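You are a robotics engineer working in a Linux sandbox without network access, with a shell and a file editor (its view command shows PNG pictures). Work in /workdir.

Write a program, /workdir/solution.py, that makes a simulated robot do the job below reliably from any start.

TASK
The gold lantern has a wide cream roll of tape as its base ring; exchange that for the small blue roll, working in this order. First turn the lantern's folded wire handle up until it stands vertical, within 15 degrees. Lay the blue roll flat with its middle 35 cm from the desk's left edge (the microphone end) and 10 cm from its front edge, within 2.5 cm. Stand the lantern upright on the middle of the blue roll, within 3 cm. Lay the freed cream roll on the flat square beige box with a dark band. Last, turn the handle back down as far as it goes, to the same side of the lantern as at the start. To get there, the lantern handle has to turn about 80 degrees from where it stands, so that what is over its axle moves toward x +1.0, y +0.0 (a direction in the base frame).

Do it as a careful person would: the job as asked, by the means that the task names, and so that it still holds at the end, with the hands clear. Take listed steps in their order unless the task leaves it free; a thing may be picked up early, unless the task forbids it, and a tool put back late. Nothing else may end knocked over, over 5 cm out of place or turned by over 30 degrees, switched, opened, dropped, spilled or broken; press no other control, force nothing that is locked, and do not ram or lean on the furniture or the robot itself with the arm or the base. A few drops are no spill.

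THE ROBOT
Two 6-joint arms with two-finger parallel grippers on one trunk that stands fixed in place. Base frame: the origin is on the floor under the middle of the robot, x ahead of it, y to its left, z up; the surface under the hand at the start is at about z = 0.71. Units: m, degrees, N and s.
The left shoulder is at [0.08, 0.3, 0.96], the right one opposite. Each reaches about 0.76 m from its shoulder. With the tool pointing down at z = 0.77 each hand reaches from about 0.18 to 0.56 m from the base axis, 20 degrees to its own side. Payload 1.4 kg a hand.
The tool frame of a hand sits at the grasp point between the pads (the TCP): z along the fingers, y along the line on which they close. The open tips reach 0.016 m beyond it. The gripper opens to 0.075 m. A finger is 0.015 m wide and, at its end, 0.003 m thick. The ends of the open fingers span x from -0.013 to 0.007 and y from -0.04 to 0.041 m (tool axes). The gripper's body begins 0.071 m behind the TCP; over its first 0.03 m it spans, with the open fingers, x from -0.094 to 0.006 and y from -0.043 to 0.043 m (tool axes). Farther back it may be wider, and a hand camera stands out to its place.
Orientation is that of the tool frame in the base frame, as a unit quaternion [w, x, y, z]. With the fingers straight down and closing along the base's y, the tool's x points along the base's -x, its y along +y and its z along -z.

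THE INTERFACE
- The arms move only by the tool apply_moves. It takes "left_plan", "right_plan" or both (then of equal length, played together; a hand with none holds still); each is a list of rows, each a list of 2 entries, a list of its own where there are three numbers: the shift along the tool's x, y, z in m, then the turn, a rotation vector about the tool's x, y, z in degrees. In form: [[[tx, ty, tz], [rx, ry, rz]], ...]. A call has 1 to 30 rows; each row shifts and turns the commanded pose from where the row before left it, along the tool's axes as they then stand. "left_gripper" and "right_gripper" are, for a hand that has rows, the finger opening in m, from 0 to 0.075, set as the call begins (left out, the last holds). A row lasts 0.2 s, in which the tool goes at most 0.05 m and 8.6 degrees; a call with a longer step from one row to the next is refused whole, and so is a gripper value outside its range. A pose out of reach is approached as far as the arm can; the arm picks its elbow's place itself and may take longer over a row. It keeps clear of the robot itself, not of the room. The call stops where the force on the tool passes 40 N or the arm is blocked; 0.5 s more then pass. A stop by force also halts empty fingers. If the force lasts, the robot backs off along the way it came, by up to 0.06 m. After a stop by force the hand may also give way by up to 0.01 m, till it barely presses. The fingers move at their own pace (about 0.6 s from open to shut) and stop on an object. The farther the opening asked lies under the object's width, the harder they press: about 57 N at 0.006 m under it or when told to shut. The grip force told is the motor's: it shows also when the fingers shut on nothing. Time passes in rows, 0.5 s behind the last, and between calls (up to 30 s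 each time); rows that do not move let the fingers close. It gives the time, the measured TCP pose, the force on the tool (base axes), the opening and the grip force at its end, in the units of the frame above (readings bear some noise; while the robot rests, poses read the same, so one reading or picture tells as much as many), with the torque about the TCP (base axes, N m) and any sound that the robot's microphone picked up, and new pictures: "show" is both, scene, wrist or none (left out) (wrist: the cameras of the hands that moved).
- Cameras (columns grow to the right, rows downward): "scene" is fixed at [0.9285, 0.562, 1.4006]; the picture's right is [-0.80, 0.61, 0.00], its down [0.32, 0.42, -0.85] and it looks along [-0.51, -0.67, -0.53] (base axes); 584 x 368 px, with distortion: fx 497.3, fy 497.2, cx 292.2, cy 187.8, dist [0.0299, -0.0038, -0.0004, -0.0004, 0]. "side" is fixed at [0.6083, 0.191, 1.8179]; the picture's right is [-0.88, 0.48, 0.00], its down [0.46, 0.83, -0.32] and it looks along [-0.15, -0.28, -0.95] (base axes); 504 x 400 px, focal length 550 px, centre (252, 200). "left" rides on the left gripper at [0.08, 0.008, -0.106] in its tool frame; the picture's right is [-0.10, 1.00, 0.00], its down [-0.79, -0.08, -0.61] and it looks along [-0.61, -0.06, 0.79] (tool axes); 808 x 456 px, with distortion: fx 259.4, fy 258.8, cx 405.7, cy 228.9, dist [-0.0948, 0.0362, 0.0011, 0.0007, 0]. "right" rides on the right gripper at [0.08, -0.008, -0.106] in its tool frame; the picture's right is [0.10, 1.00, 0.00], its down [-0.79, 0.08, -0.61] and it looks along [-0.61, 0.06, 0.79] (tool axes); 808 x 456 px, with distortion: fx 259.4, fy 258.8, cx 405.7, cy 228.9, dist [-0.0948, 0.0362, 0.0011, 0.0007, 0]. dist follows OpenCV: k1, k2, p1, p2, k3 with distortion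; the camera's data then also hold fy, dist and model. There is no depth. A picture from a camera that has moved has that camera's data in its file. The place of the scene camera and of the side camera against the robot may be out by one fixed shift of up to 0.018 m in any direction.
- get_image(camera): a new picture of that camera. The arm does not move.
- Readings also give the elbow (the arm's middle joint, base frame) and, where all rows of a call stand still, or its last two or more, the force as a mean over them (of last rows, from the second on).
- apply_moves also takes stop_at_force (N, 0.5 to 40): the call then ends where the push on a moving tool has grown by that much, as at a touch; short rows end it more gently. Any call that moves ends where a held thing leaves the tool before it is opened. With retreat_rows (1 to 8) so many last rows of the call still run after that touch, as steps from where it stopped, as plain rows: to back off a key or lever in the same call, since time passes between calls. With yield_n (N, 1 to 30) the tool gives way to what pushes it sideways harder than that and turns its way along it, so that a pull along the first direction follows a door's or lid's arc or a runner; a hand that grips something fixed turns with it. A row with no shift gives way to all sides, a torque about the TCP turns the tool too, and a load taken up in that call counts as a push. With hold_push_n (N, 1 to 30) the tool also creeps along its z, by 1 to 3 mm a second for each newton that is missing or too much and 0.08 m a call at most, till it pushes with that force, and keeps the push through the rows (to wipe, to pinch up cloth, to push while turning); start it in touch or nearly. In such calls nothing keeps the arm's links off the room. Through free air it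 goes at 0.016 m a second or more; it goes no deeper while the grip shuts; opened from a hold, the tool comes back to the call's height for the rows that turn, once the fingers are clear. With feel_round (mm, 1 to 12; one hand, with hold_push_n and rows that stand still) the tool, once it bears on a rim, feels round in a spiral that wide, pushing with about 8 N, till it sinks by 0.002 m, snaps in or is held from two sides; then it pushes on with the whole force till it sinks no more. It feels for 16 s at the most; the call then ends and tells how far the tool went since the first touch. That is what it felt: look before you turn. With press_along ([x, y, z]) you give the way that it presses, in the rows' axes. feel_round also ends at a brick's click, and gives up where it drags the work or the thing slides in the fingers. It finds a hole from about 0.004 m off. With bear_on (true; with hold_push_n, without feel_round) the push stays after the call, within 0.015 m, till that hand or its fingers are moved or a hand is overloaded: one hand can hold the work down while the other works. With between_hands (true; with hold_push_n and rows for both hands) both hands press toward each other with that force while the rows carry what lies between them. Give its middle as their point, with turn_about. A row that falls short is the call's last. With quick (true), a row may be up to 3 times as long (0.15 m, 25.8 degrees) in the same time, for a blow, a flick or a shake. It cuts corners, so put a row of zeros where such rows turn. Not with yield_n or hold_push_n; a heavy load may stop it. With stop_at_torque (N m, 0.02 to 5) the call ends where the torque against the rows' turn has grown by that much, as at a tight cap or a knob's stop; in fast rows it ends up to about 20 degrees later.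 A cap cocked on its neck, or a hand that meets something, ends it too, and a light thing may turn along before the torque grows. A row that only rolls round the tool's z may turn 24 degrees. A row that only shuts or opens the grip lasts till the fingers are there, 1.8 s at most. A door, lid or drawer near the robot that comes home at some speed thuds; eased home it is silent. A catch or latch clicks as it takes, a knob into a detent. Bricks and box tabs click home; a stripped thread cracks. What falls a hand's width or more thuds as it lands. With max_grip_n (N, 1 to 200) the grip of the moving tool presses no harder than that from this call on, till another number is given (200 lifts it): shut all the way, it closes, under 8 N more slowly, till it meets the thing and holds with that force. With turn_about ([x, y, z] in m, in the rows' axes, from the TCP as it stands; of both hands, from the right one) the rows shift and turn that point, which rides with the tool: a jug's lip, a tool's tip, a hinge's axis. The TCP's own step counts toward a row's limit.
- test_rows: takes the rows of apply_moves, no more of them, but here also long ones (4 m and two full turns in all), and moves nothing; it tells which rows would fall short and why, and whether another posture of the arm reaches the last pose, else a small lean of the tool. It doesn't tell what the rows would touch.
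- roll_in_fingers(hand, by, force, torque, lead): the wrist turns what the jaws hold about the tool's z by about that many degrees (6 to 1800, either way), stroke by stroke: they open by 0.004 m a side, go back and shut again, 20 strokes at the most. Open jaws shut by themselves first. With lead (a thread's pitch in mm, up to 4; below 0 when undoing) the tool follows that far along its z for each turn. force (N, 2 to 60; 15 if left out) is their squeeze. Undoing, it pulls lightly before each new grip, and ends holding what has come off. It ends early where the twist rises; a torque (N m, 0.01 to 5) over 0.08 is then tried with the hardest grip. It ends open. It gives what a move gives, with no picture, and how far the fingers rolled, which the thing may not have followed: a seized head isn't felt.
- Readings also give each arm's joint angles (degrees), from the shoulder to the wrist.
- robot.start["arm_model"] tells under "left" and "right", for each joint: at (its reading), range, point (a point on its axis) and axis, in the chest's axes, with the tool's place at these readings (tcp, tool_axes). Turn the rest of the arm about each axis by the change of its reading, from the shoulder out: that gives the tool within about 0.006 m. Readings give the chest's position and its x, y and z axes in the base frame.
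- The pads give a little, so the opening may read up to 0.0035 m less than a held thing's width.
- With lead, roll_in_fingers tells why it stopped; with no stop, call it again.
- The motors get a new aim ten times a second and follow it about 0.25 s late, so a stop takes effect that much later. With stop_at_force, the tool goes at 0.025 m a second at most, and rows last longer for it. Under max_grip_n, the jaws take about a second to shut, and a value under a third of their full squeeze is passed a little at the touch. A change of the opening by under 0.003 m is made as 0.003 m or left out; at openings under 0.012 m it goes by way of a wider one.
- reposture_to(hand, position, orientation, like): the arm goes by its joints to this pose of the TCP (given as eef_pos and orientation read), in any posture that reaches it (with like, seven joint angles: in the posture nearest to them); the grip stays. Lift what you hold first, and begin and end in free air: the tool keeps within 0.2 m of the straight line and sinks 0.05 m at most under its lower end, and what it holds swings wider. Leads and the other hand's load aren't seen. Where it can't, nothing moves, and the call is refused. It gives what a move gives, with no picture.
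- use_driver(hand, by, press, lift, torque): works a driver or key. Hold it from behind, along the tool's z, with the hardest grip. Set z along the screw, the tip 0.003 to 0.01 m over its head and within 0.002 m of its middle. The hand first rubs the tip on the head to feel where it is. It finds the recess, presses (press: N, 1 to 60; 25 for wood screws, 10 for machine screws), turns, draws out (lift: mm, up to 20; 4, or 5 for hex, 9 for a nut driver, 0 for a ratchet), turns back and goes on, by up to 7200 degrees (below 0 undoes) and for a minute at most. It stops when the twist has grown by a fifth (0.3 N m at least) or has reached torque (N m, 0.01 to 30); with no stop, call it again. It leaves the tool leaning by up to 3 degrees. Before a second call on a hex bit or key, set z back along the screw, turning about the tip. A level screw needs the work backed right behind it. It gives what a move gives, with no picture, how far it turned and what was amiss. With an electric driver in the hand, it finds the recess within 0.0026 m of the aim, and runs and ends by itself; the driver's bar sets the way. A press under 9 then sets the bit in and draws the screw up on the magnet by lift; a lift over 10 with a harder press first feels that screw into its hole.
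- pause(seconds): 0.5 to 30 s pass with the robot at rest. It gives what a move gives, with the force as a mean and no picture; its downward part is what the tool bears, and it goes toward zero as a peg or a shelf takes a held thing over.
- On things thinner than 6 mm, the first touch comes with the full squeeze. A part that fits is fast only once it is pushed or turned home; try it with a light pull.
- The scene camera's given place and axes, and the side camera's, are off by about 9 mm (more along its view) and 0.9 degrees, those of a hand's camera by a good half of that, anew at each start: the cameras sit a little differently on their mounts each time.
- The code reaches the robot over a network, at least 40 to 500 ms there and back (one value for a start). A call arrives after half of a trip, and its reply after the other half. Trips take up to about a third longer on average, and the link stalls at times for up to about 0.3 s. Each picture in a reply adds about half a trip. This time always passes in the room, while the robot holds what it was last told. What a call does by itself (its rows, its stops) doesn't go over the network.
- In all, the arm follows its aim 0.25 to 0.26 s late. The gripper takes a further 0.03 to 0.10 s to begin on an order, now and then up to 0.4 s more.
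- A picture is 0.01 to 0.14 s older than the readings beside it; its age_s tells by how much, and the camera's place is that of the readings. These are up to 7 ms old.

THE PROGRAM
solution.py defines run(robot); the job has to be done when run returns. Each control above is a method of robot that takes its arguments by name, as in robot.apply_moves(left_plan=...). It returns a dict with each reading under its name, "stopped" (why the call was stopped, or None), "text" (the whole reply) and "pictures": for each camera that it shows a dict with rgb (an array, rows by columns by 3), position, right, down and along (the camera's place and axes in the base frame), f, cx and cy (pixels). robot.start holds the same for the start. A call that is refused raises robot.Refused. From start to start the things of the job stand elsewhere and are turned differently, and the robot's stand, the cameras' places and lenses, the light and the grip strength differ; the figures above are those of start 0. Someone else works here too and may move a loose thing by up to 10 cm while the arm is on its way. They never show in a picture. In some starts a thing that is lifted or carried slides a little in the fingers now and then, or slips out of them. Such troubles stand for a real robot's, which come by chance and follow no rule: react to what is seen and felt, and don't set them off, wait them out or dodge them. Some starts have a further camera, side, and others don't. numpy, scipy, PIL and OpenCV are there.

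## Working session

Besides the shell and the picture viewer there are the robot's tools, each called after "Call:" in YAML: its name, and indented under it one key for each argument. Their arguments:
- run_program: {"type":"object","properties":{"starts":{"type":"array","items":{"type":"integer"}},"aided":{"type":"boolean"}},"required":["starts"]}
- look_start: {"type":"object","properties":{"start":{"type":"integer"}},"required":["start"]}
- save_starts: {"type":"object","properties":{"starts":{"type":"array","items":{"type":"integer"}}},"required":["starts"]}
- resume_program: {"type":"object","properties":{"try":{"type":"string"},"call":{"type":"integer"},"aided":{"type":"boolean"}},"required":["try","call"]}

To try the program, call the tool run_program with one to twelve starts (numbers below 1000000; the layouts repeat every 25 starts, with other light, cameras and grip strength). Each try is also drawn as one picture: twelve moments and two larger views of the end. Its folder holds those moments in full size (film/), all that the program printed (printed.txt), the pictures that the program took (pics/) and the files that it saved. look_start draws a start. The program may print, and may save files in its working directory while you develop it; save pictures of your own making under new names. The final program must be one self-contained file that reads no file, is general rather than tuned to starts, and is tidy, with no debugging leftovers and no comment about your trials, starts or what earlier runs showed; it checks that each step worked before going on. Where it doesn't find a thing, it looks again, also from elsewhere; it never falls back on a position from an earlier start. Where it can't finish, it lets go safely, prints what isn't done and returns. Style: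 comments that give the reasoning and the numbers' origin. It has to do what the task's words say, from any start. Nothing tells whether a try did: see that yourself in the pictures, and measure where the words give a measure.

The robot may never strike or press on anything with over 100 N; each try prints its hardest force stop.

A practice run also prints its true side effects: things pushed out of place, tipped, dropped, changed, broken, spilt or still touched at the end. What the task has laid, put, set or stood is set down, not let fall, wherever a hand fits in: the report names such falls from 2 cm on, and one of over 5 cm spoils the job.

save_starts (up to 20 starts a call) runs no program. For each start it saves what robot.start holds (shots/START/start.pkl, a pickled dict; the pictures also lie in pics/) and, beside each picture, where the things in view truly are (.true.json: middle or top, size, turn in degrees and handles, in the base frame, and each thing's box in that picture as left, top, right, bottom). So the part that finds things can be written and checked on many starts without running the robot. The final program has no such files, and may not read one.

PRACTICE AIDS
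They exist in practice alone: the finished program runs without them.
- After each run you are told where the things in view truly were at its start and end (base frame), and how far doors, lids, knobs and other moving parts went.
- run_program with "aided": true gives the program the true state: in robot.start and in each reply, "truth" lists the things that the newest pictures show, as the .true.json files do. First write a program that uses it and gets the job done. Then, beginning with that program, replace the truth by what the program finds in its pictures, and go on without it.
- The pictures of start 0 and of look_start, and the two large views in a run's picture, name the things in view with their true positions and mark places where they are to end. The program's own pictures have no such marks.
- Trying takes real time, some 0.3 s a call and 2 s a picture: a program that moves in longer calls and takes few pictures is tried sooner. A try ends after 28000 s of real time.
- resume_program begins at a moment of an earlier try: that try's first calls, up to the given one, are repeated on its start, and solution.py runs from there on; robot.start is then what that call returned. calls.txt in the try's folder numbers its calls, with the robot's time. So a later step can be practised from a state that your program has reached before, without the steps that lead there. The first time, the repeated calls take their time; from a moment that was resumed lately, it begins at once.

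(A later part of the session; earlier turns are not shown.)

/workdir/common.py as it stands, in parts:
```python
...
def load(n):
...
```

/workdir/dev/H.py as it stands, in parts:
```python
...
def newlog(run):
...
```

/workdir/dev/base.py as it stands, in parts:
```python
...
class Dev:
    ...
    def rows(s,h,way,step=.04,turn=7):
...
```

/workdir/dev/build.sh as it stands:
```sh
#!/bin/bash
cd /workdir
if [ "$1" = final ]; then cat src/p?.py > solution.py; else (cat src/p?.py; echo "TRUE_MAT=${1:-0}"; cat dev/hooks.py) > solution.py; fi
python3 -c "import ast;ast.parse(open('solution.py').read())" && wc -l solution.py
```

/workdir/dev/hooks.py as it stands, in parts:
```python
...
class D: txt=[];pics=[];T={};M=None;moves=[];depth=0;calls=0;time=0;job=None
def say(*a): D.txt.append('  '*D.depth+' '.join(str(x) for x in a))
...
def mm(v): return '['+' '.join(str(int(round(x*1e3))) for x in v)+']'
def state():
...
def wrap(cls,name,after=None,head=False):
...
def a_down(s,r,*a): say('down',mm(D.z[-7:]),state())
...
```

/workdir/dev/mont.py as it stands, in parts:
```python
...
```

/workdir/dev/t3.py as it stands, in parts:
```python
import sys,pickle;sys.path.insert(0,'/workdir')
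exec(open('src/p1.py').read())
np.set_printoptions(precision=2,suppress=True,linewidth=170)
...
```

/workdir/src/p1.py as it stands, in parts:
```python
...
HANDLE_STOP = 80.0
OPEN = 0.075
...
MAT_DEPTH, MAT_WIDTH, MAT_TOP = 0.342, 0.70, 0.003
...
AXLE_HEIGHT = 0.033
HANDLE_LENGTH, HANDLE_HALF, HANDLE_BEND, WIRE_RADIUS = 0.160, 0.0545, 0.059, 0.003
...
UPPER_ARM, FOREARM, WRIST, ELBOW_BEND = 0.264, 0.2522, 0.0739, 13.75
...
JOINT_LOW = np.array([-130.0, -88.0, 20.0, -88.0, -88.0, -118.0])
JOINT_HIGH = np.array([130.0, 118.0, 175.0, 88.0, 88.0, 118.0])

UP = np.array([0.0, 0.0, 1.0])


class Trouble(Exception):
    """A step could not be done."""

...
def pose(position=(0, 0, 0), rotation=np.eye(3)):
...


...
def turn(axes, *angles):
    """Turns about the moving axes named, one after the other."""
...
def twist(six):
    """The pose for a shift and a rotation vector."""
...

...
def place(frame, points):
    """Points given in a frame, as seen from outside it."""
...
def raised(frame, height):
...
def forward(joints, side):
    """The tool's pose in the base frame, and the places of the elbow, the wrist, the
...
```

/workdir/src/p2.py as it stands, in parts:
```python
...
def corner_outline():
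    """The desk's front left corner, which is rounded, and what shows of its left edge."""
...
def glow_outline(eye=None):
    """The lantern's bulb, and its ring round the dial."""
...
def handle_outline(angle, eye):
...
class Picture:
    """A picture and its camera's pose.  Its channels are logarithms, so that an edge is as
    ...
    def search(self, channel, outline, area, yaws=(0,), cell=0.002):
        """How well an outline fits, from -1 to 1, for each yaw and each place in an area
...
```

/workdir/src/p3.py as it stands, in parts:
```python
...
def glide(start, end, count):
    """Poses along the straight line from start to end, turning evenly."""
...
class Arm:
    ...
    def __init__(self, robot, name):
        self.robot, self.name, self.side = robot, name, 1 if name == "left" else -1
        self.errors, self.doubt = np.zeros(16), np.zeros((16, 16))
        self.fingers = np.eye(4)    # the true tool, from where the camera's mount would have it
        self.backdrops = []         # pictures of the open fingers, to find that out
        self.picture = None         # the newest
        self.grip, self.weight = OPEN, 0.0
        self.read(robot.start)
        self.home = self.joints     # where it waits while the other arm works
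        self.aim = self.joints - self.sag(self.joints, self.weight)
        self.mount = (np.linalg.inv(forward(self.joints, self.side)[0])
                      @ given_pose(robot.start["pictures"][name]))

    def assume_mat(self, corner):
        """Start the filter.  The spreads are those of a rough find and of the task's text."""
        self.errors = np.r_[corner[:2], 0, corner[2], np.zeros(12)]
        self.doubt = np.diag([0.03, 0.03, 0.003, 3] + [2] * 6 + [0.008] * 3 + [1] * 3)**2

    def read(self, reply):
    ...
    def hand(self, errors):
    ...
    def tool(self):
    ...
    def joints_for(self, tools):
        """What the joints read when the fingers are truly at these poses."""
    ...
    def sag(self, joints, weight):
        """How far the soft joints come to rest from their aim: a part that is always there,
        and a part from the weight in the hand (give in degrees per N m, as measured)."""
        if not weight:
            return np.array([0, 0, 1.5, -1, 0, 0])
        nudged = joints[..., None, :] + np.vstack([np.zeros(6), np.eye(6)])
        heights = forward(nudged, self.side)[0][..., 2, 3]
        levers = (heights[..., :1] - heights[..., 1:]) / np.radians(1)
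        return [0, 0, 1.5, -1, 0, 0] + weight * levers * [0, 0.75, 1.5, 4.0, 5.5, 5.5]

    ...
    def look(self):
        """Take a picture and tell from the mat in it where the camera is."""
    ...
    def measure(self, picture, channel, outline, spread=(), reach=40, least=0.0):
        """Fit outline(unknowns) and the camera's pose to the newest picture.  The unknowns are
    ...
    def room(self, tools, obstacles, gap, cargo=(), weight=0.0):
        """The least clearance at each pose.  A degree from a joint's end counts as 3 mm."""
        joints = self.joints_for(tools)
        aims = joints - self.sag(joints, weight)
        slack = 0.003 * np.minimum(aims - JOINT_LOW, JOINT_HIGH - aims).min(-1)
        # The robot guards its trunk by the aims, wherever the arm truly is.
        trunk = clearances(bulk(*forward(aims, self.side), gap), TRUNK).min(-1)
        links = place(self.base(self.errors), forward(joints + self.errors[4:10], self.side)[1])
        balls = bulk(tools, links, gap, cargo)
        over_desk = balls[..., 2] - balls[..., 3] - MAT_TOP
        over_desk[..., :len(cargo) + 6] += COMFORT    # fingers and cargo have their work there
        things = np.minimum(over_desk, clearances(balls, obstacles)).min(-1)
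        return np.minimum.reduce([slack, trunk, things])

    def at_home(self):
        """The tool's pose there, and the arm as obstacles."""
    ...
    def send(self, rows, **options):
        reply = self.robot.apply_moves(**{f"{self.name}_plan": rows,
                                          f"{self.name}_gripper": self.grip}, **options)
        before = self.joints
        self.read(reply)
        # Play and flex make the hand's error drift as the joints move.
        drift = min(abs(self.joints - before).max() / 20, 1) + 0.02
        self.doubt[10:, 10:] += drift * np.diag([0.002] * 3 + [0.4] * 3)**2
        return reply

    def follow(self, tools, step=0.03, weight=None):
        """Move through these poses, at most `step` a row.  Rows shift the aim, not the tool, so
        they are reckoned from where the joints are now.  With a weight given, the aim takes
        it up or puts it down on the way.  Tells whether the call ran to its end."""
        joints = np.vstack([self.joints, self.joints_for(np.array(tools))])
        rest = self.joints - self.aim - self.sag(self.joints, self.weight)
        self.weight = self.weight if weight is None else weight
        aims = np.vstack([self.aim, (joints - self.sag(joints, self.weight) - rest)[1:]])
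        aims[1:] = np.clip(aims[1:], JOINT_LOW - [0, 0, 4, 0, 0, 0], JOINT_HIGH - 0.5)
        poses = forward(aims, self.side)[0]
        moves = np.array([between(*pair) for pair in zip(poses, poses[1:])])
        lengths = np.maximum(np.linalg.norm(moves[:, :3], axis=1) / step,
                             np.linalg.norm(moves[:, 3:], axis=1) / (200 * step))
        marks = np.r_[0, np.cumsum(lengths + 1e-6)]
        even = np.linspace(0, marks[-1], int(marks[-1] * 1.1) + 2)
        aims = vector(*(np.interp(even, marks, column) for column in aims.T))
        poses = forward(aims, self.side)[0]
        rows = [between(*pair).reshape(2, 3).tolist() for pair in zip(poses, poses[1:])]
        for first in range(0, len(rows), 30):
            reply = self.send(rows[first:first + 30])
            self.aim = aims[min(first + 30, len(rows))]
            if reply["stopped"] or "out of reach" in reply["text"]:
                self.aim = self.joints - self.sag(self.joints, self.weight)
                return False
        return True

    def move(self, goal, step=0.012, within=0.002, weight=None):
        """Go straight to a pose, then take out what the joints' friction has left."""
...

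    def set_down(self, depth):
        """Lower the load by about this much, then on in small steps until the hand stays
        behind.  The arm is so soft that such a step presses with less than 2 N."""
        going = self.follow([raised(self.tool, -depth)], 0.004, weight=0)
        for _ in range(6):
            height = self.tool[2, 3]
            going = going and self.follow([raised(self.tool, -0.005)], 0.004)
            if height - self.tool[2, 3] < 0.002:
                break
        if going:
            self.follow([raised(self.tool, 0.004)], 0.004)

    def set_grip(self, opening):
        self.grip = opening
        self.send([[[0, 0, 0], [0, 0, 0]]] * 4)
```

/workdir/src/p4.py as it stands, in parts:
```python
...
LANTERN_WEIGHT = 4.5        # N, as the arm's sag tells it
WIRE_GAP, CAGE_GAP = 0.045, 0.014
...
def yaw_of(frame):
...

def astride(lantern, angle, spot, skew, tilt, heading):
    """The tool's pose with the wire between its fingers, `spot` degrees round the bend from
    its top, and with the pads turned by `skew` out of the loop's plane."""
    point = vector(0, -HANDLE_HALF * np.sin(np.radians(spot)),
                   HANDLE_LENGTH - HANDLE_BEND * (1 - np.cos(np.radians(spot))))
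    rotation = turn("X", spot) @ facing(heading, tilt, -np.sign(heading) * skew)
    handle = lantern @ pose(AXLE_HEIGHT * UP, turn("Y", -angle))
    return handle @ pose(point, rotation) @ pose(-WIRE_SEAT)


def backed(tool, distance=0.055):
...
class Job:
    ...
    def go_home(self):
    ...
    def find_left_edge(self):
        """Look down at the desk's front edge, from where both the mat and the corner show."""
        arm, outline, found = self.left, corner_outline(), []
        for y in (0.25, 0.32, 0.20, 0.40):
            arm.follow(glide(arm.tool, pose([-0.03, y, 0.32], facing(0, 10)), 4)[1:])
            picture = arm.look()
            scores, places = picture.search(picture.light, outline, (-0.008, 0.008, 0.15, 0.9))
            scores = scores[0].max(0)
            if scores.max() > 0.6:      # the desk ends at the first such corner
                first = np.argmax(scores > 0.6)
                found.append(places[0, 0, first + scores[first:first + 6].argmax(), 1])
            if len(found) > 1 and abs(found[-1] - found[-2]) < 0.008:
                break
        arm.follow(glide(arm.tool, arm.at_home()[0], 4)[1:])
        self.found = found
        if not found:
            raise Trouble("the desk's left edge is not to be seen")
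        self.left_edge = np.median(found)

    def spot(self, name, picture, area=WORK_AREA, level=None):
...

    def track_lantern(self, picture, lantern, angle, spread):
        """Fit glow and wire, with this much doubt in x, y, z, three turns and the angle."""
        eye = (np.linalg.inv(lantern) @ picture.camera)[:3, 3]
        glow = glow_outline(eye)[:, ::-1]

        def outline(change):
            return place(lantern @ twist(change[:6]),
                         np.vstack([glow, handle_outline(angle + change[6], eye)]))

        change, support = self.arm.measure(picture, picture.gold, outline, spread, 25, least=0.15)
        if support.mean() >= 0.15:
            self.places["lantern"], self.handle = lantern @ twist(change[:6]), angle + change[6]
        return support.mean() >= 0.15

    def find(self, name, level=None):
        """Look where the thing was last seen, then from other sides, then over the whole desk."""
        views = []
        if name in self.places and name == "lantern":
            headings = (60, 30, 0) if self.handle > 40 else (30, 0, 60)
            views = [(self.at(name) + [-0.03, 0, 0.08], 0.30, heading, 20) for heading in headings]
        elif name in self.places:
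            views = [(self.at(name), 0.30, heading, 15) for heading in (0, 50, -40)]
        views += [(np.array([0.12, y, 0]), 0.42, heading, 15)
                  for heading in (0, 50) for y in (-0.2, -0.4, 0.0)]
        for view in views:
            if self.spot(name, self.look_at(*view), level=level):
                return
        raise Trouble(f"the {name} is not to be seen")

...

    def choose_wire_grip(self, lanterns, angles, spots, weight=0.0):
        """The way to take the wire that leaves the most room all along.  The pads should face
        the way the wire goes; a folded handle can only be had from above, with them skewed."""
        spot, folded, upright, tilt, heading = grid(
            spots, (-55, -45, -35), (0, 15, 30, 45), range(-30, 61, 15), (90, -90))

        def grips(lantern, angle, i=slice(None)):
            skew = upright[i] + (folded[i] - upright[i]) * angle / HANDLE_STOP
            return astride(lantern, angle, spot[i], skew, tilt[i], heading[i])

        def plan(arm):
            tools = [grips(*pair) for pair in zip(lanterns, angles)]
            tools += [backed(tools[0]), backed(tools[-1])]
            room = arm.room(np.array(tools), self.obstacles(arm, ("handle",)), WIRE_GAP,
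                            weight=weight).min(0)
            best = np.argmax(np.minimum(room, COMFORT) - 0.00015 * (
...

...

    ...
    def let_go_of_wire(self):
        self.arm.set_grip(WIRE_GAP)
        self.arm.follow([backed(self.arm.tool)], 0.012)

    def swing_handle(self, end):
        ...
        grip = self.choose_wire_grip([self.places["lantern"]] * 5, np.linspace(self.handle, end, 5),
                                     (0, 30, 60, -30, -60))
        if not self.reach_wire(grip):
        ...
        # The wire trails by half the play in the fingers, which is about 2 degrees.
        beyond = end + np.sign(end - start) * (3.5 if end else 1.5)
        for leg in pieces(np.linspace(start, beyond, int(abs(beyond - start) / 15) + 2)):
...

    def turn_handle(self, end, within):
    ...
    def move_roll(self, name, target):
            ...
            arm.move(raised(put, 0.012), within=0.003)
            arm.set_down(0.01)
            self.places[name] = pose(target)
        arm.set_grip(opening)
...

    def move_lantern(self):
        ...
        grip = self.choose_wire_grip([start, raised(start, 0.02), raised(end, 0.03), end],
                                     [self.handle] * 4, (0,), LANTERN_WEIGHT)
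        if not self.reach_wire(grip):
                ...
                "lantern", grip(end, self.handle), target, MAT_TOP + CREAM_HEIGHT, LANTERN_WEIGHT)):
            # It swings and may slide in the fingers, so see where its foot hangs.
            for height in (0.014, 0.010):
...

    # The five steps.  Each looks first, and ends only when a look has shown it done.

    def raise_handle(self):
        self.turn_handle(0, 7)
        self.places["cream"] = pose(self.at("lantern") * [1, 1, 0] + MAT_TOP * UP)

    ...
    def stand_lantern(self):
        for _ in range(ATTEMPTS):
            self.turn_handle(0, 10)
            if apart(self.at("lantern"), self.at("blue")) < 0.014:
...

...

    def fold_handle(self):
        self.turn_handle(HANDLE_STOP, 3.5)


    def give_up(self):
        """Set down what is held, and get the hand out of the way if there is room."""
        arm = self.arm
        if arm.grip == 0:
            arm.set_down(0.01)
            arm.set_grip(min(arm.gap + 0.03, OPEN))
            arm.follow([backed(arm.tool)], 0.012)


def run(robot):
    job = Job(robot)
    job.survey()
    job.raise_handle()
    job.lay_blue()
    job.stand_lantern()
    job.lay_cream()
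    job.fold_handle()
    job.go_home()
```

```bash
cd /workdir && cat dev/hooks.py && cat dev/H.py && cat dev/t22.py && ls && ls -d */ | head -30
```

```text
# ======== dev hooks ========
import pickle,traceback,time,functools
np.set_printoptions(precision=3,suppress=True,linewidth=220)
class D: txt=[];pics=[];T={};M=None;moves=[];depth=0;calls=0;time=0;job=None
def say(*a): D.txt.append('  '*D.depth+' '.join(str(x) for x in a))
def tomat(p): return turn('Z',D.M[2]).T@(np.array(p,float)-[D.M[0],D.M[1],.71])
NAMES={'blue':'insulating tape','cream':'masking tape','box':'sealed box of bass strings','lantern':'table lantern'}
HALF={'blue':.0095,'cream':.0125,'box':.007,'lantern':.067}
def mm(v): return '['+' '.join(str(int(round(x*1e3))) for x in v)+']'
def state():
    if not D.T: return ''
    return ' '.join(f"{k[:2]}{mm(tomat(D.T[n]['centre'])-[0,0,HALF[k]])}"+(f"t{D.T[n].get('tilt')}" if D.T[n].get('tilt') else '') for k,n in NAMES.items() if n in D.T)+f" yaw{D.T['table lantern']['yaw']+90-D.M[2]:.0f} h{D.T['lantern handle']['now']}"
def note(r):
    for t in r.get('truth') or []:
        o=D.T.get(t['name']);D.T[t['name']]=t
        if o and D.M is not None:
            if 'now' in t and t['name']!='lantern handle' and abs(o['now']-t['now'])>.15: say('!! turned',t['name'],o['now'],t['now'],'call',D.calls)
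            if t['name'] not in('lantern dial','lantern handle') and 'centre' in t:
                d=np.subtract(t['centre'],o['centre'])
                if np.linalg.norm(d)>.004 and (D.job.arm.grip>0 or t['name'] not in NAMES.values() or 'box' in t['name']): say('!! moved',t['name'],mm(turn('Z',D.M[2]).T@d),'call',D.calls)
class Spy:
    def __init__(s,r):
        s.r=r;s.start=r.start;s.Refused=r.Refused;note(r.start)
        if D.T:
            L=D.T['table lantern'];yaw=L['yaw']+90
            D.M=np.r_[(np.r_[L['centre'][:2],0]-turn('Z',yaw)@[.108,-.128,0])[:2],yaw]
    def __getattr__(s,n):
        def f(**k):
            r=getattr(s.r,n)(**k);note(r);D.calls+=1;D.last=r;D.time=r.get('time_s',D.time)
            if r.get('stopped') or 'short' in r['text']: say('!!',D.calls,r.get('stopped'),[l for l in r['text'].split('\n') if 'short' in l])
            for l in r['text'].split('\n'):
                if 'sound' in l or 'heard' in l: say('!!',l)
            return r
        return f
def wrap(cls,name,after=None,head=False):
    f=getattr(cls,name)
    @functools.wraps(f)
    def g(s,*a,**k):
        if head: say(f'>{name}',*[x for x in a if isinstance(x,(str,int,float))],f'#{D.calls} t{D.time}');D.depth+=1
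        t=time.process_time()
        try: r=f(s,*a,**k)
        finally:
            if head: D.depth-=1
        D.cpu=time.process_time()-t
        if after: after(s,r,*a,**k)
        return r
    setattr(cls,name,g)
def a_photo(s,r):
    d=dict(D.last['pictures'][s.name]);j=D.job
    D.pics.append(dict(arm=s.name,data=d,joints=s.joints.copy(),gap=s.gap,errors=s.errors.copy(),doubt=s.doubt.copy(),fingers=s.fingers.copy(),mount=s.mount,T=dict(D.T),places=dict(j.places),handle=j.handle,call=D.calls,stack=[f.name for f in traceback.extract_stack() if f.name not in('g','a_photo','run','<module>')][-4:]));D.before=s.tool
def a_look(s,r):
    D.pics[-1]['camera']=r.camera;b=between(D.before,s.tool)
    say(f'pic{len(D.pics)-1} {s.name[0]} mat {r.mat_seen:.0f} jump{mm(b[:3])}{b[3:].round(1)} tcp{mm(s.tool[:3,3])} q{s.joints.round()}')
def err(s,name):
    n=NAMES[name]
    if n not in D.T: return mm(s.at(name))
    c=place(s.places[name],np.array([[0,0,HALF[name]]]))[0]
    return mm(s.at(name))+' err'+mm(c-tomat(D.T[n]['centre']))
def a_spot(s,r,name,*a,**k):
    if name!='lantern' or not r: say('spot',name,bool(r),f'{D.score:.2f} sup {D.sup:.2f}',err(s,name) if r else '')
def a_track(s,r,*a):
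    if not r: say('track FAIL',np.round(D.sups,2));return
    R=s.places['lantern'][:3,:3];T=D.T
    say('lantern',err(s,'lantern'),f'tilt {np.degrees(np.arccos(min(1,R[2,2]))):.1f} yaw {np.degrees(np.arctan2(R[1,0],R[0,0])):.1f} h {s.handle:.1f} sup',np.round(D.sups,2),f'{D.score:.2f}/{D.hscore:.2f}',f"true t{T['table lantern']['tilt']} y{T['table lantern']['yaw']+90-D.M[2]:.0f} h{T['lantern handle']['now']}" if T else '')
def a_meas(s,r,*a,**k): D.sup=r[1].mean();q=r[1];D.sups=(q[:30].mean(),q[30:60].mean(),q[60:].mean()) if len(q)>60 else 0
def a_send(s,r,*a,**k): pass
def a_follow(s,r,tools,*a,**k):
    D.moves.append((s.name,s.aim.copy(),s.joints.copy(),s.weight,bool(r),D.calls,s.grip,s.joints_for(np.array(tools))));D.z=getattr(D,'z',[])+[s.tool[2,3]];D.miss=getattr(D,'miss',[])+[np.linalg.norm(between(s.tool,tools[-1])[:3])]
def a_move(s,r,goal,*a,**k): say('move',mm(goal[:3,3]),'miss',mm(D.miss[-5:]),'' if r else 'STOPPED');D.miss=[]
def a_route(s,r,goal,*a): say('route to',mm(goal[:3,3]),'room',mm(r[1][[0,r[1].argmin(),-1]]),'dev',mm([np.linalg.norm(r[0][:,:3,3]-np.linspace(r[0][0,:3,3],goal[:3,3],len(r[0])),axis=1).max()]),f'cpu {D.cpu:.1f}')
def a_fing(s,r): b=between(np.eye(4),s.fingers);say('fingers',len(s.backdrops),round(r,2),mm(b[:3]),b[3:].round(1))
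def a_grip(s,r,o): say('grip',o,'gap',s.gap,state())
def a_down(s,r,*a): say('down',mm(D.z[-7:]),state())
def a_end(s,r,*a,**k): say('=',getattr(s,'choice',None) and np.round(s.choice,3),state())
_bp=best_place;_sh=search_handle;D.score=D.hscore=D.sup=0
def best_place(*a): r=_bp(*a);D.score=r[1];return r
def search_handle(*a): r=_sh(*a);D.hscore=r.max();return r
for n,f in[('photograph',a_photo),('look',a_look),('measure',a_meas),('follow',a_follow),('move',a_move),('route',a_route),('find_fingers',a_fing),('set_grip',a_grip),('set_down',a_down)]: wrap(Arm,n,f)
wrap(Job,'spot',a_spot);wrap(Job,'track_lantern',a_track)
wrap(Job,'__init__',lambda s,r,robot:setattr(D,'job',s))
for n in('find',): wrap(Job,n,None,True)
for n in('survey','swing_handle','move_roll','move_lantern','go_home'):
    if hasattr(Job,n): wrap(Job,n,a_end,True)
wrap(Arm,'find_mat',lambda s,r:say('mat',r,[round(f[0]) for f in s.fits],s.top.round(2),s.errors[:4],D.M))
_run=run
def run(robot):
    try: _run(Spy(robot))
    except BaseException as e:
        say(traceback.format_exc());print('EXC',repr(e))
    finally:
        say('END',state(),'left_edge',np.round(getattr(D.job,'found',0),3),'calls',D.calls,'pics',len(D.pics),'cpu',round(time.process_time()))
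        open('log.txt','w').write('\n'.join(D.txt)+'\n')
        for p in D.pics: p['data']['rgb']=cv2.imencode('.png',p['data']['rgb'])[1]
        pickle.dump(dict(pics=D.pics,moves=D.moves,M=D.M,start=robot.start),open('log.pkl','wb'))
import sys,os,time,pickle,glob;sys.path.insert(0,'/workdir');sys.path.insert(0,'/workdir/dev');os.chdir('/workdir')
exec(compile(''.join(open(f).read() for f in sorted(glob.glob('src/p?.py'))),'sol','exec'))
from mont import mont
np.set_printoptions(precision=3,suppress=True,linewidth=190)
def mat_of(T):
    L=T['table lantern'];yaw=L['yaw']+90
    return np.r_[(np.r_[L['centre'][:2],0]-turn('Z',yaw)@[.108,-.128,0])[:2],yaw]
def tomat(M,p): return turn('Z',M[2]).T@(np.array(p)-[M[0],M[1],.71])
class Fake:
    def __init__(s,start): s.start=start
    def get_image(s,camera): return s.now
def oldlog(run,h):
    log=pickle.load(open(f'runs/{run}/log.pkl','rb'));s=log[0][1];T={t['name']:t for t in s['truth']};M=mat_of(T)
    f=Fake(s);a=Arm(f,h);a.assume_mat(M+[.01,-.01,1])
    for tag,r in log[1:]:
        T.update({t['name']:t for t in r.get('truth') or []})
        if h in r.get('pictures',{}) and h+'_eef_pos' in r:
            f.apply_moves=lambda **k:r;a.send([]);f.now=r
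            yield tag,a,r['pictures'][h],M,T
def canvas(data,k=1,g=.7):
    return cv2.resize((255*(data['rgb'][:,:,::-1]/255.)**g).astype('uint8'),None,fx=k,fy=k,interpolation=cv2.INTER_CUBIC)
def dots(im,U,q=None,k=1,col=None):
    for i,u in enumerate(U):
        if abs(u).max()<2000: cv2.circle(im,tuple(((u.mean(0)+.5)*k*16-8).astype(int)),16,col or ((0,255,0) if q is None or q[i]>.3 else (0,0,255)),-1,cv2.LINE_AA,4)
    return im
def ortho(pic,data,area,z,cell):
    xs=np.arange(area[1],area[0],-cell);ys=np.arange(area[3],area[2],-cell)
    u=pic.pixels(vector(xs[:,None],ys,z)).astype('f4')
    return cv2.remap(canvas(data),u[...,0],u[...,1],cv2.INTER_CUBIC)
def newlog(run):
    L=pickle.load(open(glob.glob(f'runs/{run}*/log.pkl')[0] if not os.path.exists(f'runs/{run}') else f'runs/{run}/log.pkl','rb'))
    for p in L['pics']: p['data']['rgb']=cv2.imdecode(p['data']['rgb'],1)
    return L
def restore(L,i):
    p=L['pics'][i];f=Fake(L['start']);j=Job(f);a=j.arm=getattr(j,p['arm'])
    a.joints,a.gap,a.errors,a.doubt,a.fingers=p['joints'],p['gap'],p['errors'].copy(),p['doubt'].copy(),p['fingers'];f.now={'pictures':{p['arm']:p['data']}}
    j.places=dict(p['places']);j.handle=p['handle'];j.left_edge=.425
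    return j,a,p
def true_lantern(L,p):
    T=p['T'];M=L['M'];t=T['table lantern'];return pose(tomat(M,t['centre'])-[0,0,.067],turn('Z',t['yaw']+90-M[2])),T['lantern handle']['now']
from H import *
def levers(q,side,pt):
    n=q+np.vstack([np.zeros(6),np.eye(6)]);h=place(forward(n,side)[0],np.array([pt]))[:,0,2]
    return (h[0]-h[1:])/np.radians(1)
rows=[]
for d in sorted(glob.glob('runs/0*/log.pkl')):
    if d<'runs/009': continue
    mv=[m for m in pickle.load(open(d,'rb'))['moves'] if m[0]=='right']
    for a,b in zip(mv,mv[1:]):
        tz=forward(b[2],-1)[0][2,3]
        if a[3] or b[3] or not b[4] or b[2][2]<32 or b[6] in(0,.014): continue
        path=np.vstack([a[2],b[7]])
        rows.append((d,a[1],a[2],b[1],b[2],levers(b[2],-1,[-.035,0,-.11]),levers(a[2],-1,[-.035,0,-.11]),path,b[5]-a[5]))
print(len(rows))
A0,Q0,A1,Q1,Lv,Lv0=(np.array([r[i] for r in rows]) for i in range(1,7))
R=Q1-A1;R0=Q0-A0;dA=A1-A0;runs=np.array([r[0] for r in rows])
def play(path,w):
    h=np.zeros(6)
    for d in np.diff(path,axis=0): h=np.clip(h+d/w,-1,1)
    return h
print('sd R',R.std(0),'sd R-R0',(R-R0).std(0))
big=abs(dA).max(1)>3
for w in(.5,1,2):
  Hs=np.array([play(r[7],w) for r in rows])
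  for j in range(6):
    keep=np.exp(-abs(dA[:,j])/w)
    X=np.c_[np.ones(len(R)),Lv[:,j],Hs[:,j],R0[:,j],Lv0[:,j],keep*(R0[:,j]-R0[:,j].mean())]
    k=np.linalg.lstsq(X,R[:,j],rcond=None)[0];res=R[:,j]-X@k
    X2=X[:,:3];k2=np.linalg.lstsq(X2[big],R[big,j],rcond=None)[0]
    print(w,j,k.round(2),'sd',res.std().round(2),'big',res[big].std().round(2),'| simple',k2.round(2),(R[big,j]-X2[big]@k2).std().round(2),'now',(R-R0)[big,j].std().round(2),(R-R0)[~big,j].std().round(2))
for r in sorted(set(runs)): print(r[5:18],R[runs==r].mean(0).round(2),R[runs==r].std(0).round(2))
print('---')
from scipy.optimize import least_squares
Jc=np.array([np.transpose([(forward(q+1e-3*u,-1)[0][:3,3]-forward(q,-1)[0][:3,3])/1e-3 for u in np.eye(6)]) for q in Q1])*1e3
def miss(Rh): return np.einsum('nij,nj->ni',Jc,R-Rh)
def show(n,m): d=np.linalg.norm(m,axis=1);print(n,'big',np.percentile(d[big],[50,90]).round(1),m[big].std(0).round(1),'small',np.percentile(d[~big],[50,90]).round(1))
show('now',miss(R0))
def pl(path,w,h):
    for d in np.diff(path,axis=0): h=np.clip(h+d/w,-1,1)
    return h
def model(k,w,mode):
    s0,g,d,keep,dec=k[:6],k[6:12],k[12:18],k[18],k[19]
    out=[];h=np.zeros(6)
    for i,r in enumerate(rows):
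        h0=h*dec;h=pl(r[7],w,h0)
        rest=R0[i]-s0-g*Lv0[i]+d*h0
        fade=1-(1-keep)*min(1,abs(dA[i]).max()/10)
        out.append(s0+g*Lv[i]-d*h+rest*fade)
    return np.array(out)
k0=np.r_[0,0,1,-.8,0,0, 0,0,0,0,0,0, .2,.5,.6,.4,.4,.3, .5,1]
for w in(.5,1,2):
    f=lambda k:np.r_[miss(model(k,w,0)).ravel(),2*(R-model(k,w,0)).ravel(),.3*k[6:12]]
    k=least_squares(f,k0,loss='soft_l1',f_scale=2,max_nfev=8).x;show(f'w{w}',miss(model(k,w,0)));print(k.round(2))
common.py
dev
pics
runs
shots
solution.py
src
start0
dev/
pics/
runs/
shots/
src/
start0/
```

```bash
cd /workdir && cp -r src /tmp/src_before && python3 - <<'EOF'
import re
def sub(path, old, new):
    s=open(path).read(); assert s.count(old)==1,(path,old,s.count(old)); open(path,'w').write(s.replace(old,new))
p='src/p1.py'
sub(p,"""JOINT_HIGH = np.array([130.0, 118.0, 175.0, 88.0, 88.0, 118.0])
""","""JOINT_HIGH = np.array([130.0, 118.0, 175.0, 88.0, 88.0, 118.0])
# How far each soft joint comes to rest from its aim, fitted to the readings: a part that is
# always there, a part against the way it last moved, and its give for each N m of load.
SAG = np.array([0.15, 0.2, 1.3, -0.7, -0.15, 0.2])
FRICTION = np.array([0.15, 0.6, 0.45, 0.25, 0.35, 0.3])
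GIVE = np.array([0.0, 0.75, 1.5, 4.0, 5.5, 5.5])
""")
p='src/p3.py'
sub(p,"""        self.aim = self.joints - self.sag(self.joints, self.weight)
        self.mount""","""        self.aim = self.joints - self.sag(self.joints, self.weight)
        self.drag = np.zeros(6)     # from -1 to 1, the way each joint last moved
        self.mount""")
sub(p,"""np.diag([0.03, 0.03, 0.003, 3] + [2] * 6 + [0.008] * 3 + [1] * 3)**2""",
"""np.diag([0.03, 0.03, 0.003, 3, 1, 1, 1, 2.5, 2, 2,
                              0.005, 0.004, 0.008, 0.5, 0.5, 0.5])**2""")
sub(p,'''        """How far the soft joints come to rest from their aim: a part that is always there,
        and a part from the weight in the hand (give in degrees per N m, as measured)."""
        if not weight:
            return np.array([0, 0, 1.5, -1, 0, 0])
''','''        """How far the joints hang from their aim, with this weight in the hand."""
        if not weight:
            return SAG
''')
sub(p,"return [0, 0, 1.5, -1, 0, 0] + weight * levers * [0, 0.75, 1.5, 4.0, 5.5, 5.5]","return SAG + weight * levers * GIVE")
sub(p,"""        # The robot guards its trunk""","""        # Near full stretch, a few millimetres use up many degrees of the elbow.
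        bend = np.radians(np.maximum(aims[..., 2] - ELBOW_BEND, 0))
        slack = np.minimum(slack, (UPPER_ARM + FOREARM) * (1 - np.cos(bend / 2)))
        # The robot guards its trunk""")
sub(p,"""        over_desk = balls[..., 2] - balls[..., 3] - MAT_TOP
""","""        before, over = -0.005 - balls[..., 0], balls[..., 2] - MAT_TOP
        over_desk = np.where((before > 0) & (over > 0), np.hypot(before, over),
                             np.maximum(before, over)) - balls[..., 3]
""")
sub(p,"np.diag([0.002] * 3 + [0.4] * 3)**2","np.diag([0.0015] * 3 + [0.3] * 3)**2")
s=open(p).read()
a=s.index("    def follow(");b=s.index("        aims[1:] = np.clip(")
s=s[:a]+'''    def follow(self, tools, step=0.03, weight=None):
        """Move through these poses, at most `step` a row.  With a weight given, the aim takes
        it up on the way.  Tells whether the call ran to its end."""
        joints = np.vstack([self.joints, self.joints_for(np.array(tools))])
        changes, drags = np.diff(joints, axis=0), [self.drag]
        for change in changes:
            drags.append(np.clip(drags[-1] + change / 0.7, -1, 1))
        # What sag and friction do not explain lasts over a short move, and fades in a long one.
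        rest = self.joints - self.aim - self.sag(self.joints, self.weight) + FRICTION * self.drag
        kept = np.interp(np.r_[0, np.cumsum(abs(changes).max(1))], [0, 10], [1, 0.3])
        self.weight, self.drag = self.weight if weight is None else weight, drags[-1]
        aims = joints - self.sag(joints, self.weight) + FRICTION * drags - np.outer(kept, rest)
        return self.steer(aims[1:], step)

    def steer(self, aims, step):
        """Lead the joints' aim through these angles.  Rows shift the aim, not the tool."""
        aims = np.vstack([self.aim, np.clip(aims, JOINT_LOW - [0, 0, 4, 0, 0, 0], JOINT_HIGH - 0.5)])
'''+s[s.index("        poses = forward(aims, self.side)[0]\n        moves"):]
a=s.index("    def set_down(");b=s.index("    def set_grip(")
s=s[:a]+'''    def set_down(self, height):
        """Lower a load that hangs about this high, in steps of 4 mm until the hand has stayed
        behind in two of them.  The arm is so soft that this takes off only a newton or two.
        Then slacken the arm where it is.  Gives how far the hand has sunk."""
        start = self.tool[2, 3]
        going = self.follow([raised(self.tool, -height / 2)], 0.004)
        levels = [np.inf, np.inf, self.tool[2, 3]]
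        while going and levels[-3] - levels[-1] > 0.003 and len(levels) < 16:
            going = self.follow([raised(self.tool, -0.004)], 0.004)
            levels.append(self.tool[2, 3])
        self.slacken()
        return start - self.tool[2, 3]

    def slacken(self):
        """Aim so that the hand neither pulls nor presses, and does not jump as it lets go."""
        self.weight, self.drag = 0.0, np.zeros(6)
        self.steer([self.joints - SAG], 0.004)

'''+s[b:]
open(p,'w').write(s)

p='src/p4.py'
sub(p,"""            scores = scores[0].max(0)
            if scores.max() > 0.6:      # the desk ends at the first such corner
                first = np.argmax(scores > 0.6)
                found.append(places[0, 0, first + scores[first:first + 6].argmax(), 1])
            if len(found) > 1 and abs(found[-1] - found[-2]) < 0.008:
                break
        arm.follow(glide(arm.tool, arm.at_home()[0], 4)[1:])
        self.found = found
        if not found:
            raise Trouble("the desk's left edge is not to be seen")
        self.left_edge = np.median(found)
""","""            rows.append(maximum_filter1d(scores[0].max(0), 3))
            # Other things pass for the corner in one view; they shift from view to view.
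            mean = gaussian_filter1d(np.mean(np.sort(rows, 0)[-2:], 0), 1.5)
            if len(rows) > 1 and mean.max() > 0.75:
                break
        arm.follow(glide(arm.tool, arm.at_home()[0], 4)[1:])
        if mean.max() < 0.5:
            raise Trouble("the desk's left edge is not to be seen")
        # Blur moves the edges of the bright desk into the dark, on the mat's side and this.
        self.left_edge = places[0, 0, mean.argmax(), 1] - 0.005
        self.found = self.left_edge, mean.max(), len(rows)
""")
sub(p,"arm, outline, found = self.left, corner_outline(), []","arm, outline, rows = self.left, corner_outline(), []")
sub(p,"""    def choose_wire_grip(self, lanterns, angles, spots, weight=0.0):""","""    def choose_wire_grip(self, lanterns, angles, spots, skews, weight=0.0):""")
sub(p,"spots, (-55, -45, -35), (0, 15, 30, 45), range(-30, 61, 15), (90, -90))","spots, (-55, -45, -35), skews, range(-30, 61, 15), (90, -90))")
sub(p,"""                                     (0, 30, 60, -30, -60))""","""                                     (0, 30, 60, -30, -60), (0, 15, 30, 45))""")
sub(p,"""[self.handle] * 4, (0,), LANTERN_WEIGHT)""","""[self.handle] * 4, (0,), (0,), LANTERN_WEIGHT)""")
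EOF
python3 - <<'EOF'
import sys;sys.path.insert(0,'/workdir/dev')
from H import *
for d in sorted(glob.glob('runs/0*/log.pkl')):
    if d<'runs/009': continue
    L=newlog(d.split('/')[1]);rows=[];out=[]
    for i,p in enumerate(L['pics']):
        if 'find_left_edge' in p['stack']:
            pic=Picture(p['data'],p['camera'])
            scores, places = pic.search(pic.light, corner_outline(), (-0.008, 0.008, 0.15, 0.9))
            rows.append(maximum_filter1d(scores[0].max(0), 3))
            mean = gaussian_filter1d(np.mean(np.sort(rows, 0)[-2:], 0), 1.5);ys=places[0,0,:,1]
            m2=np.where(abs(ys-.425)>.03,mean,0)
            out.append(f'{ys[mean.argmax()]:.3f} {mean.max():.2f} (2nd {ys[m2.argmax()]:.2f} {m2.max():.2f})')
    print(d,out)
EOF
```

```text
runs/009_start15/log.pkl ['0.422 0.86 (2nd 0.67 0.72)']
runs/009_start21/log.pkl ['0.434 0.90 (2nd 0.71 0.70)']
runs/009_start3/log.pkl ['0.434 0.69 (2nd 0.67 0.62)']
runs/009_start8/log.pkl ['0.214 0.13 (2nd 0.21 0.13)', '0.320 0.17 (2nd 0.32 0.17)', '0.324 0.19 (2nd 0.32 0.19)']
runs/010_start1/log.pkl ['0.430 0.85 (2nd 0.61 0.82)', '0.430 0.85 (2nd 0.61 0.37)']
runs/010_start13/log.pkl ['0.424 0.83 (2nd 0.60 0.73)', '0.426 0.79 (2nd 0.30 0.33)']
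runs/010_start17/log.pkl ['0.428 0.83 (2nd 0.61 0.78)', '0.428 0.82 (2nd 0.61 0.36)']
runs/010_start21/log.pkl ['0.430 0.83 (2nd 0.61 0.79)', '0.430 0.83 (2nd 0.32 0.42)']
runs/010_start5/log.pkl ['0.426 0.83 (2nd 0.61 0.73)', '0.428 0.82 (2nd 0.33 0.37)']
runs/010_start8/log.pkl ['0.426 0.85 (2nd 0.60 0.61)', '0.426 0.72 (2nd 0.35 0.42)', '0.426 0.85 (2nd 0.36 0.45)', '0.426 0.85 (2nd 0.32 0.52)']
```

```bash
cd /workdir && python3 - <<'EOF'
def sub(path, old, new):
    s=open(path).read(); assert s.count(old)==1,(path,old,s.count(old)); open(path,'w').write(s.replace(old,new))
p='src/p4.py'
s=open(p).read()
a=s.index("    def track_lantern(");b=s.index("    def find(self")
s=s[:a]+'''    def track_lantern(self, picture, lantern, angle, spread, pivot=0.0):
        """Fit glow and wire, with this much doubt in x, y, z, three turns and the angle.  The
        turns are about a point at the height `pivot`."""
        eye = (np.linalg.inv(lantern) @ picture.camera)[:3, 3]
        glow = glow_outline(eye)[:, ::-1]

        def frame(change):
            return lantern @ pose(pivot * UP) @ twist(change[:6]) @ pose(-pivot * UP)

        def outline(change):
            return place(frame(change), np.vstack([glow, handle_outline(angle + change[6], eye)]))

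        change, support = self.arm.measure(picture, picture.gold, outline, spread, 35, least=0.15)
        if support.mean() >= 0.15:
            self.places["lantern"], self.handle = frame(change), angle + change[6]
        return support.mean() >= 0.15

'''+s[b:]
a=s.index("            # It swings and may slide");b=s.index("    # The five steps.")
s=s[:a]+'''            # It swings and may slide in the fingers, so see how it hangs.
            for height in (0.016, 0.012):
                self.track_lantern(arm.look(), self.places["lantern"], self.handle,
                                   [0.003, 0.004, 0.003, 4, 4, 4, 2], AXLE_HEIGHT + HANDLE_LENGTH)
                lantern = self.places["lantern"]
                hold = np.linalg.inv(lantern) @ arm.tool
                rotation = lantern[:3, :3] if tilt_of(lantern) < 3 else turn("Z", yaw_of(lantern))
                arm.move(pose(target + height * UP, rotation) @ hold, 0.004, 0.003)
                self.places["lantern"] = arm.tool @ np.linalg.inv(hold)
            arm.set_down(0.012)
            self.places["lantern"] = end
        self.let_go_of_wire()

'''+s[b:]
a=s.index("    def fold_handle(")
s=s[:a]+'''    def fold_handle(self):
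        self.turn_handle(HANDLE_STOP, 3.5)

    def get_clear(self):
        """Set down what is held, and take the hand out of the way as far as there is room."""
        arm = self.arm
        try:
            if arm.grip == 0:
                arm.set_down(0.01)
            if arm.grip < WIRE_GAP:
                arm.set_grip(min(arm.gap + 0.03, OPEN))
                arm.follow([backed(arm.tool)], 0.012)
            if self.left_edge is not None:
                self.go_home()
        except (Trouble, self.robot.Refused):
            pass


def run(robot):
    job = Job(robot)
    steps = [(job.survey, "find the desk's edges"),
             (job.raise_handle, "turn the handle up"),
             (job.lay_blue, "lay the blue roll in its place"),
             (job.stand_lantern, "stand the lantern on the blue roll"),
             (job.lay_cream, "lay the cream roll on the box"),
             (job.fold_handle, "turn the handle back down")]
    # Each step begins with a look, so after a trouble it can be taken up again.
    troubles = 0
    while steps and troubles < 3:
        try:
            steps[0][0]()
            steps.pop(0)
        except (Trouble, robot.Refused) as trouble:
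            print(f"Trouble: {trouble}.")
            troubles += 1
            job.get_clear()
    job.get_clear()
    if steps:
        print("Not done: " + "; ".join(words for _, words in steps) + ".")
'''
open(p,'w').write(s)
sub(p,'''def astride(''','''def tilt_of(frame):
    return np.degrees(np.arccos(min(frame[2, 2], 1)))


def astride(''')
sub(p,'''        self.arm.set_grip(WIRE_GAP)
        self.arm.follow([backed''','''        if self.arm.weight:
            self.arm.slacken()
        self.arm.set_grip(WIRE_GAP)
        self.arm.follow([backed''')
sub(p,"beyond = end + np.sign(end - start) * (3.5 if end else 1.5)","beyond = end + np.sign(end - start) * (2.5 if end else 0.5)")
sub(p,"self.turn_handle(0, 7)","self.turn_handle(0, 6)")
sub(p,"self.turn_handle(0, 10)","self.turn_handle(0, 8)")
sub(p,"            arm.set_down(0.01)\n            self.places[name] = pose(target)","            arm.set_down(0.012)\n            self.places[name] = pose(target)")
p='dev/hooks.py'
sub(p,"_run=run\n","wrap(Job,'get_clear',a_end,True)\n_run=run\n_print=print\ndef print(*a): _print(*a);say('!!',*a)\n")
sub(p,"def a_down(s,r,*a): say('down',mm(D.z[-7:]),state())","def a_down(s,r,*a): say('down',mm([r]),mm(D.z[-9:]),'then',mm([s.tool[2,3]]),state())")
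EOF
dev/build.sh 0
```

```text
1334 solution.py
```

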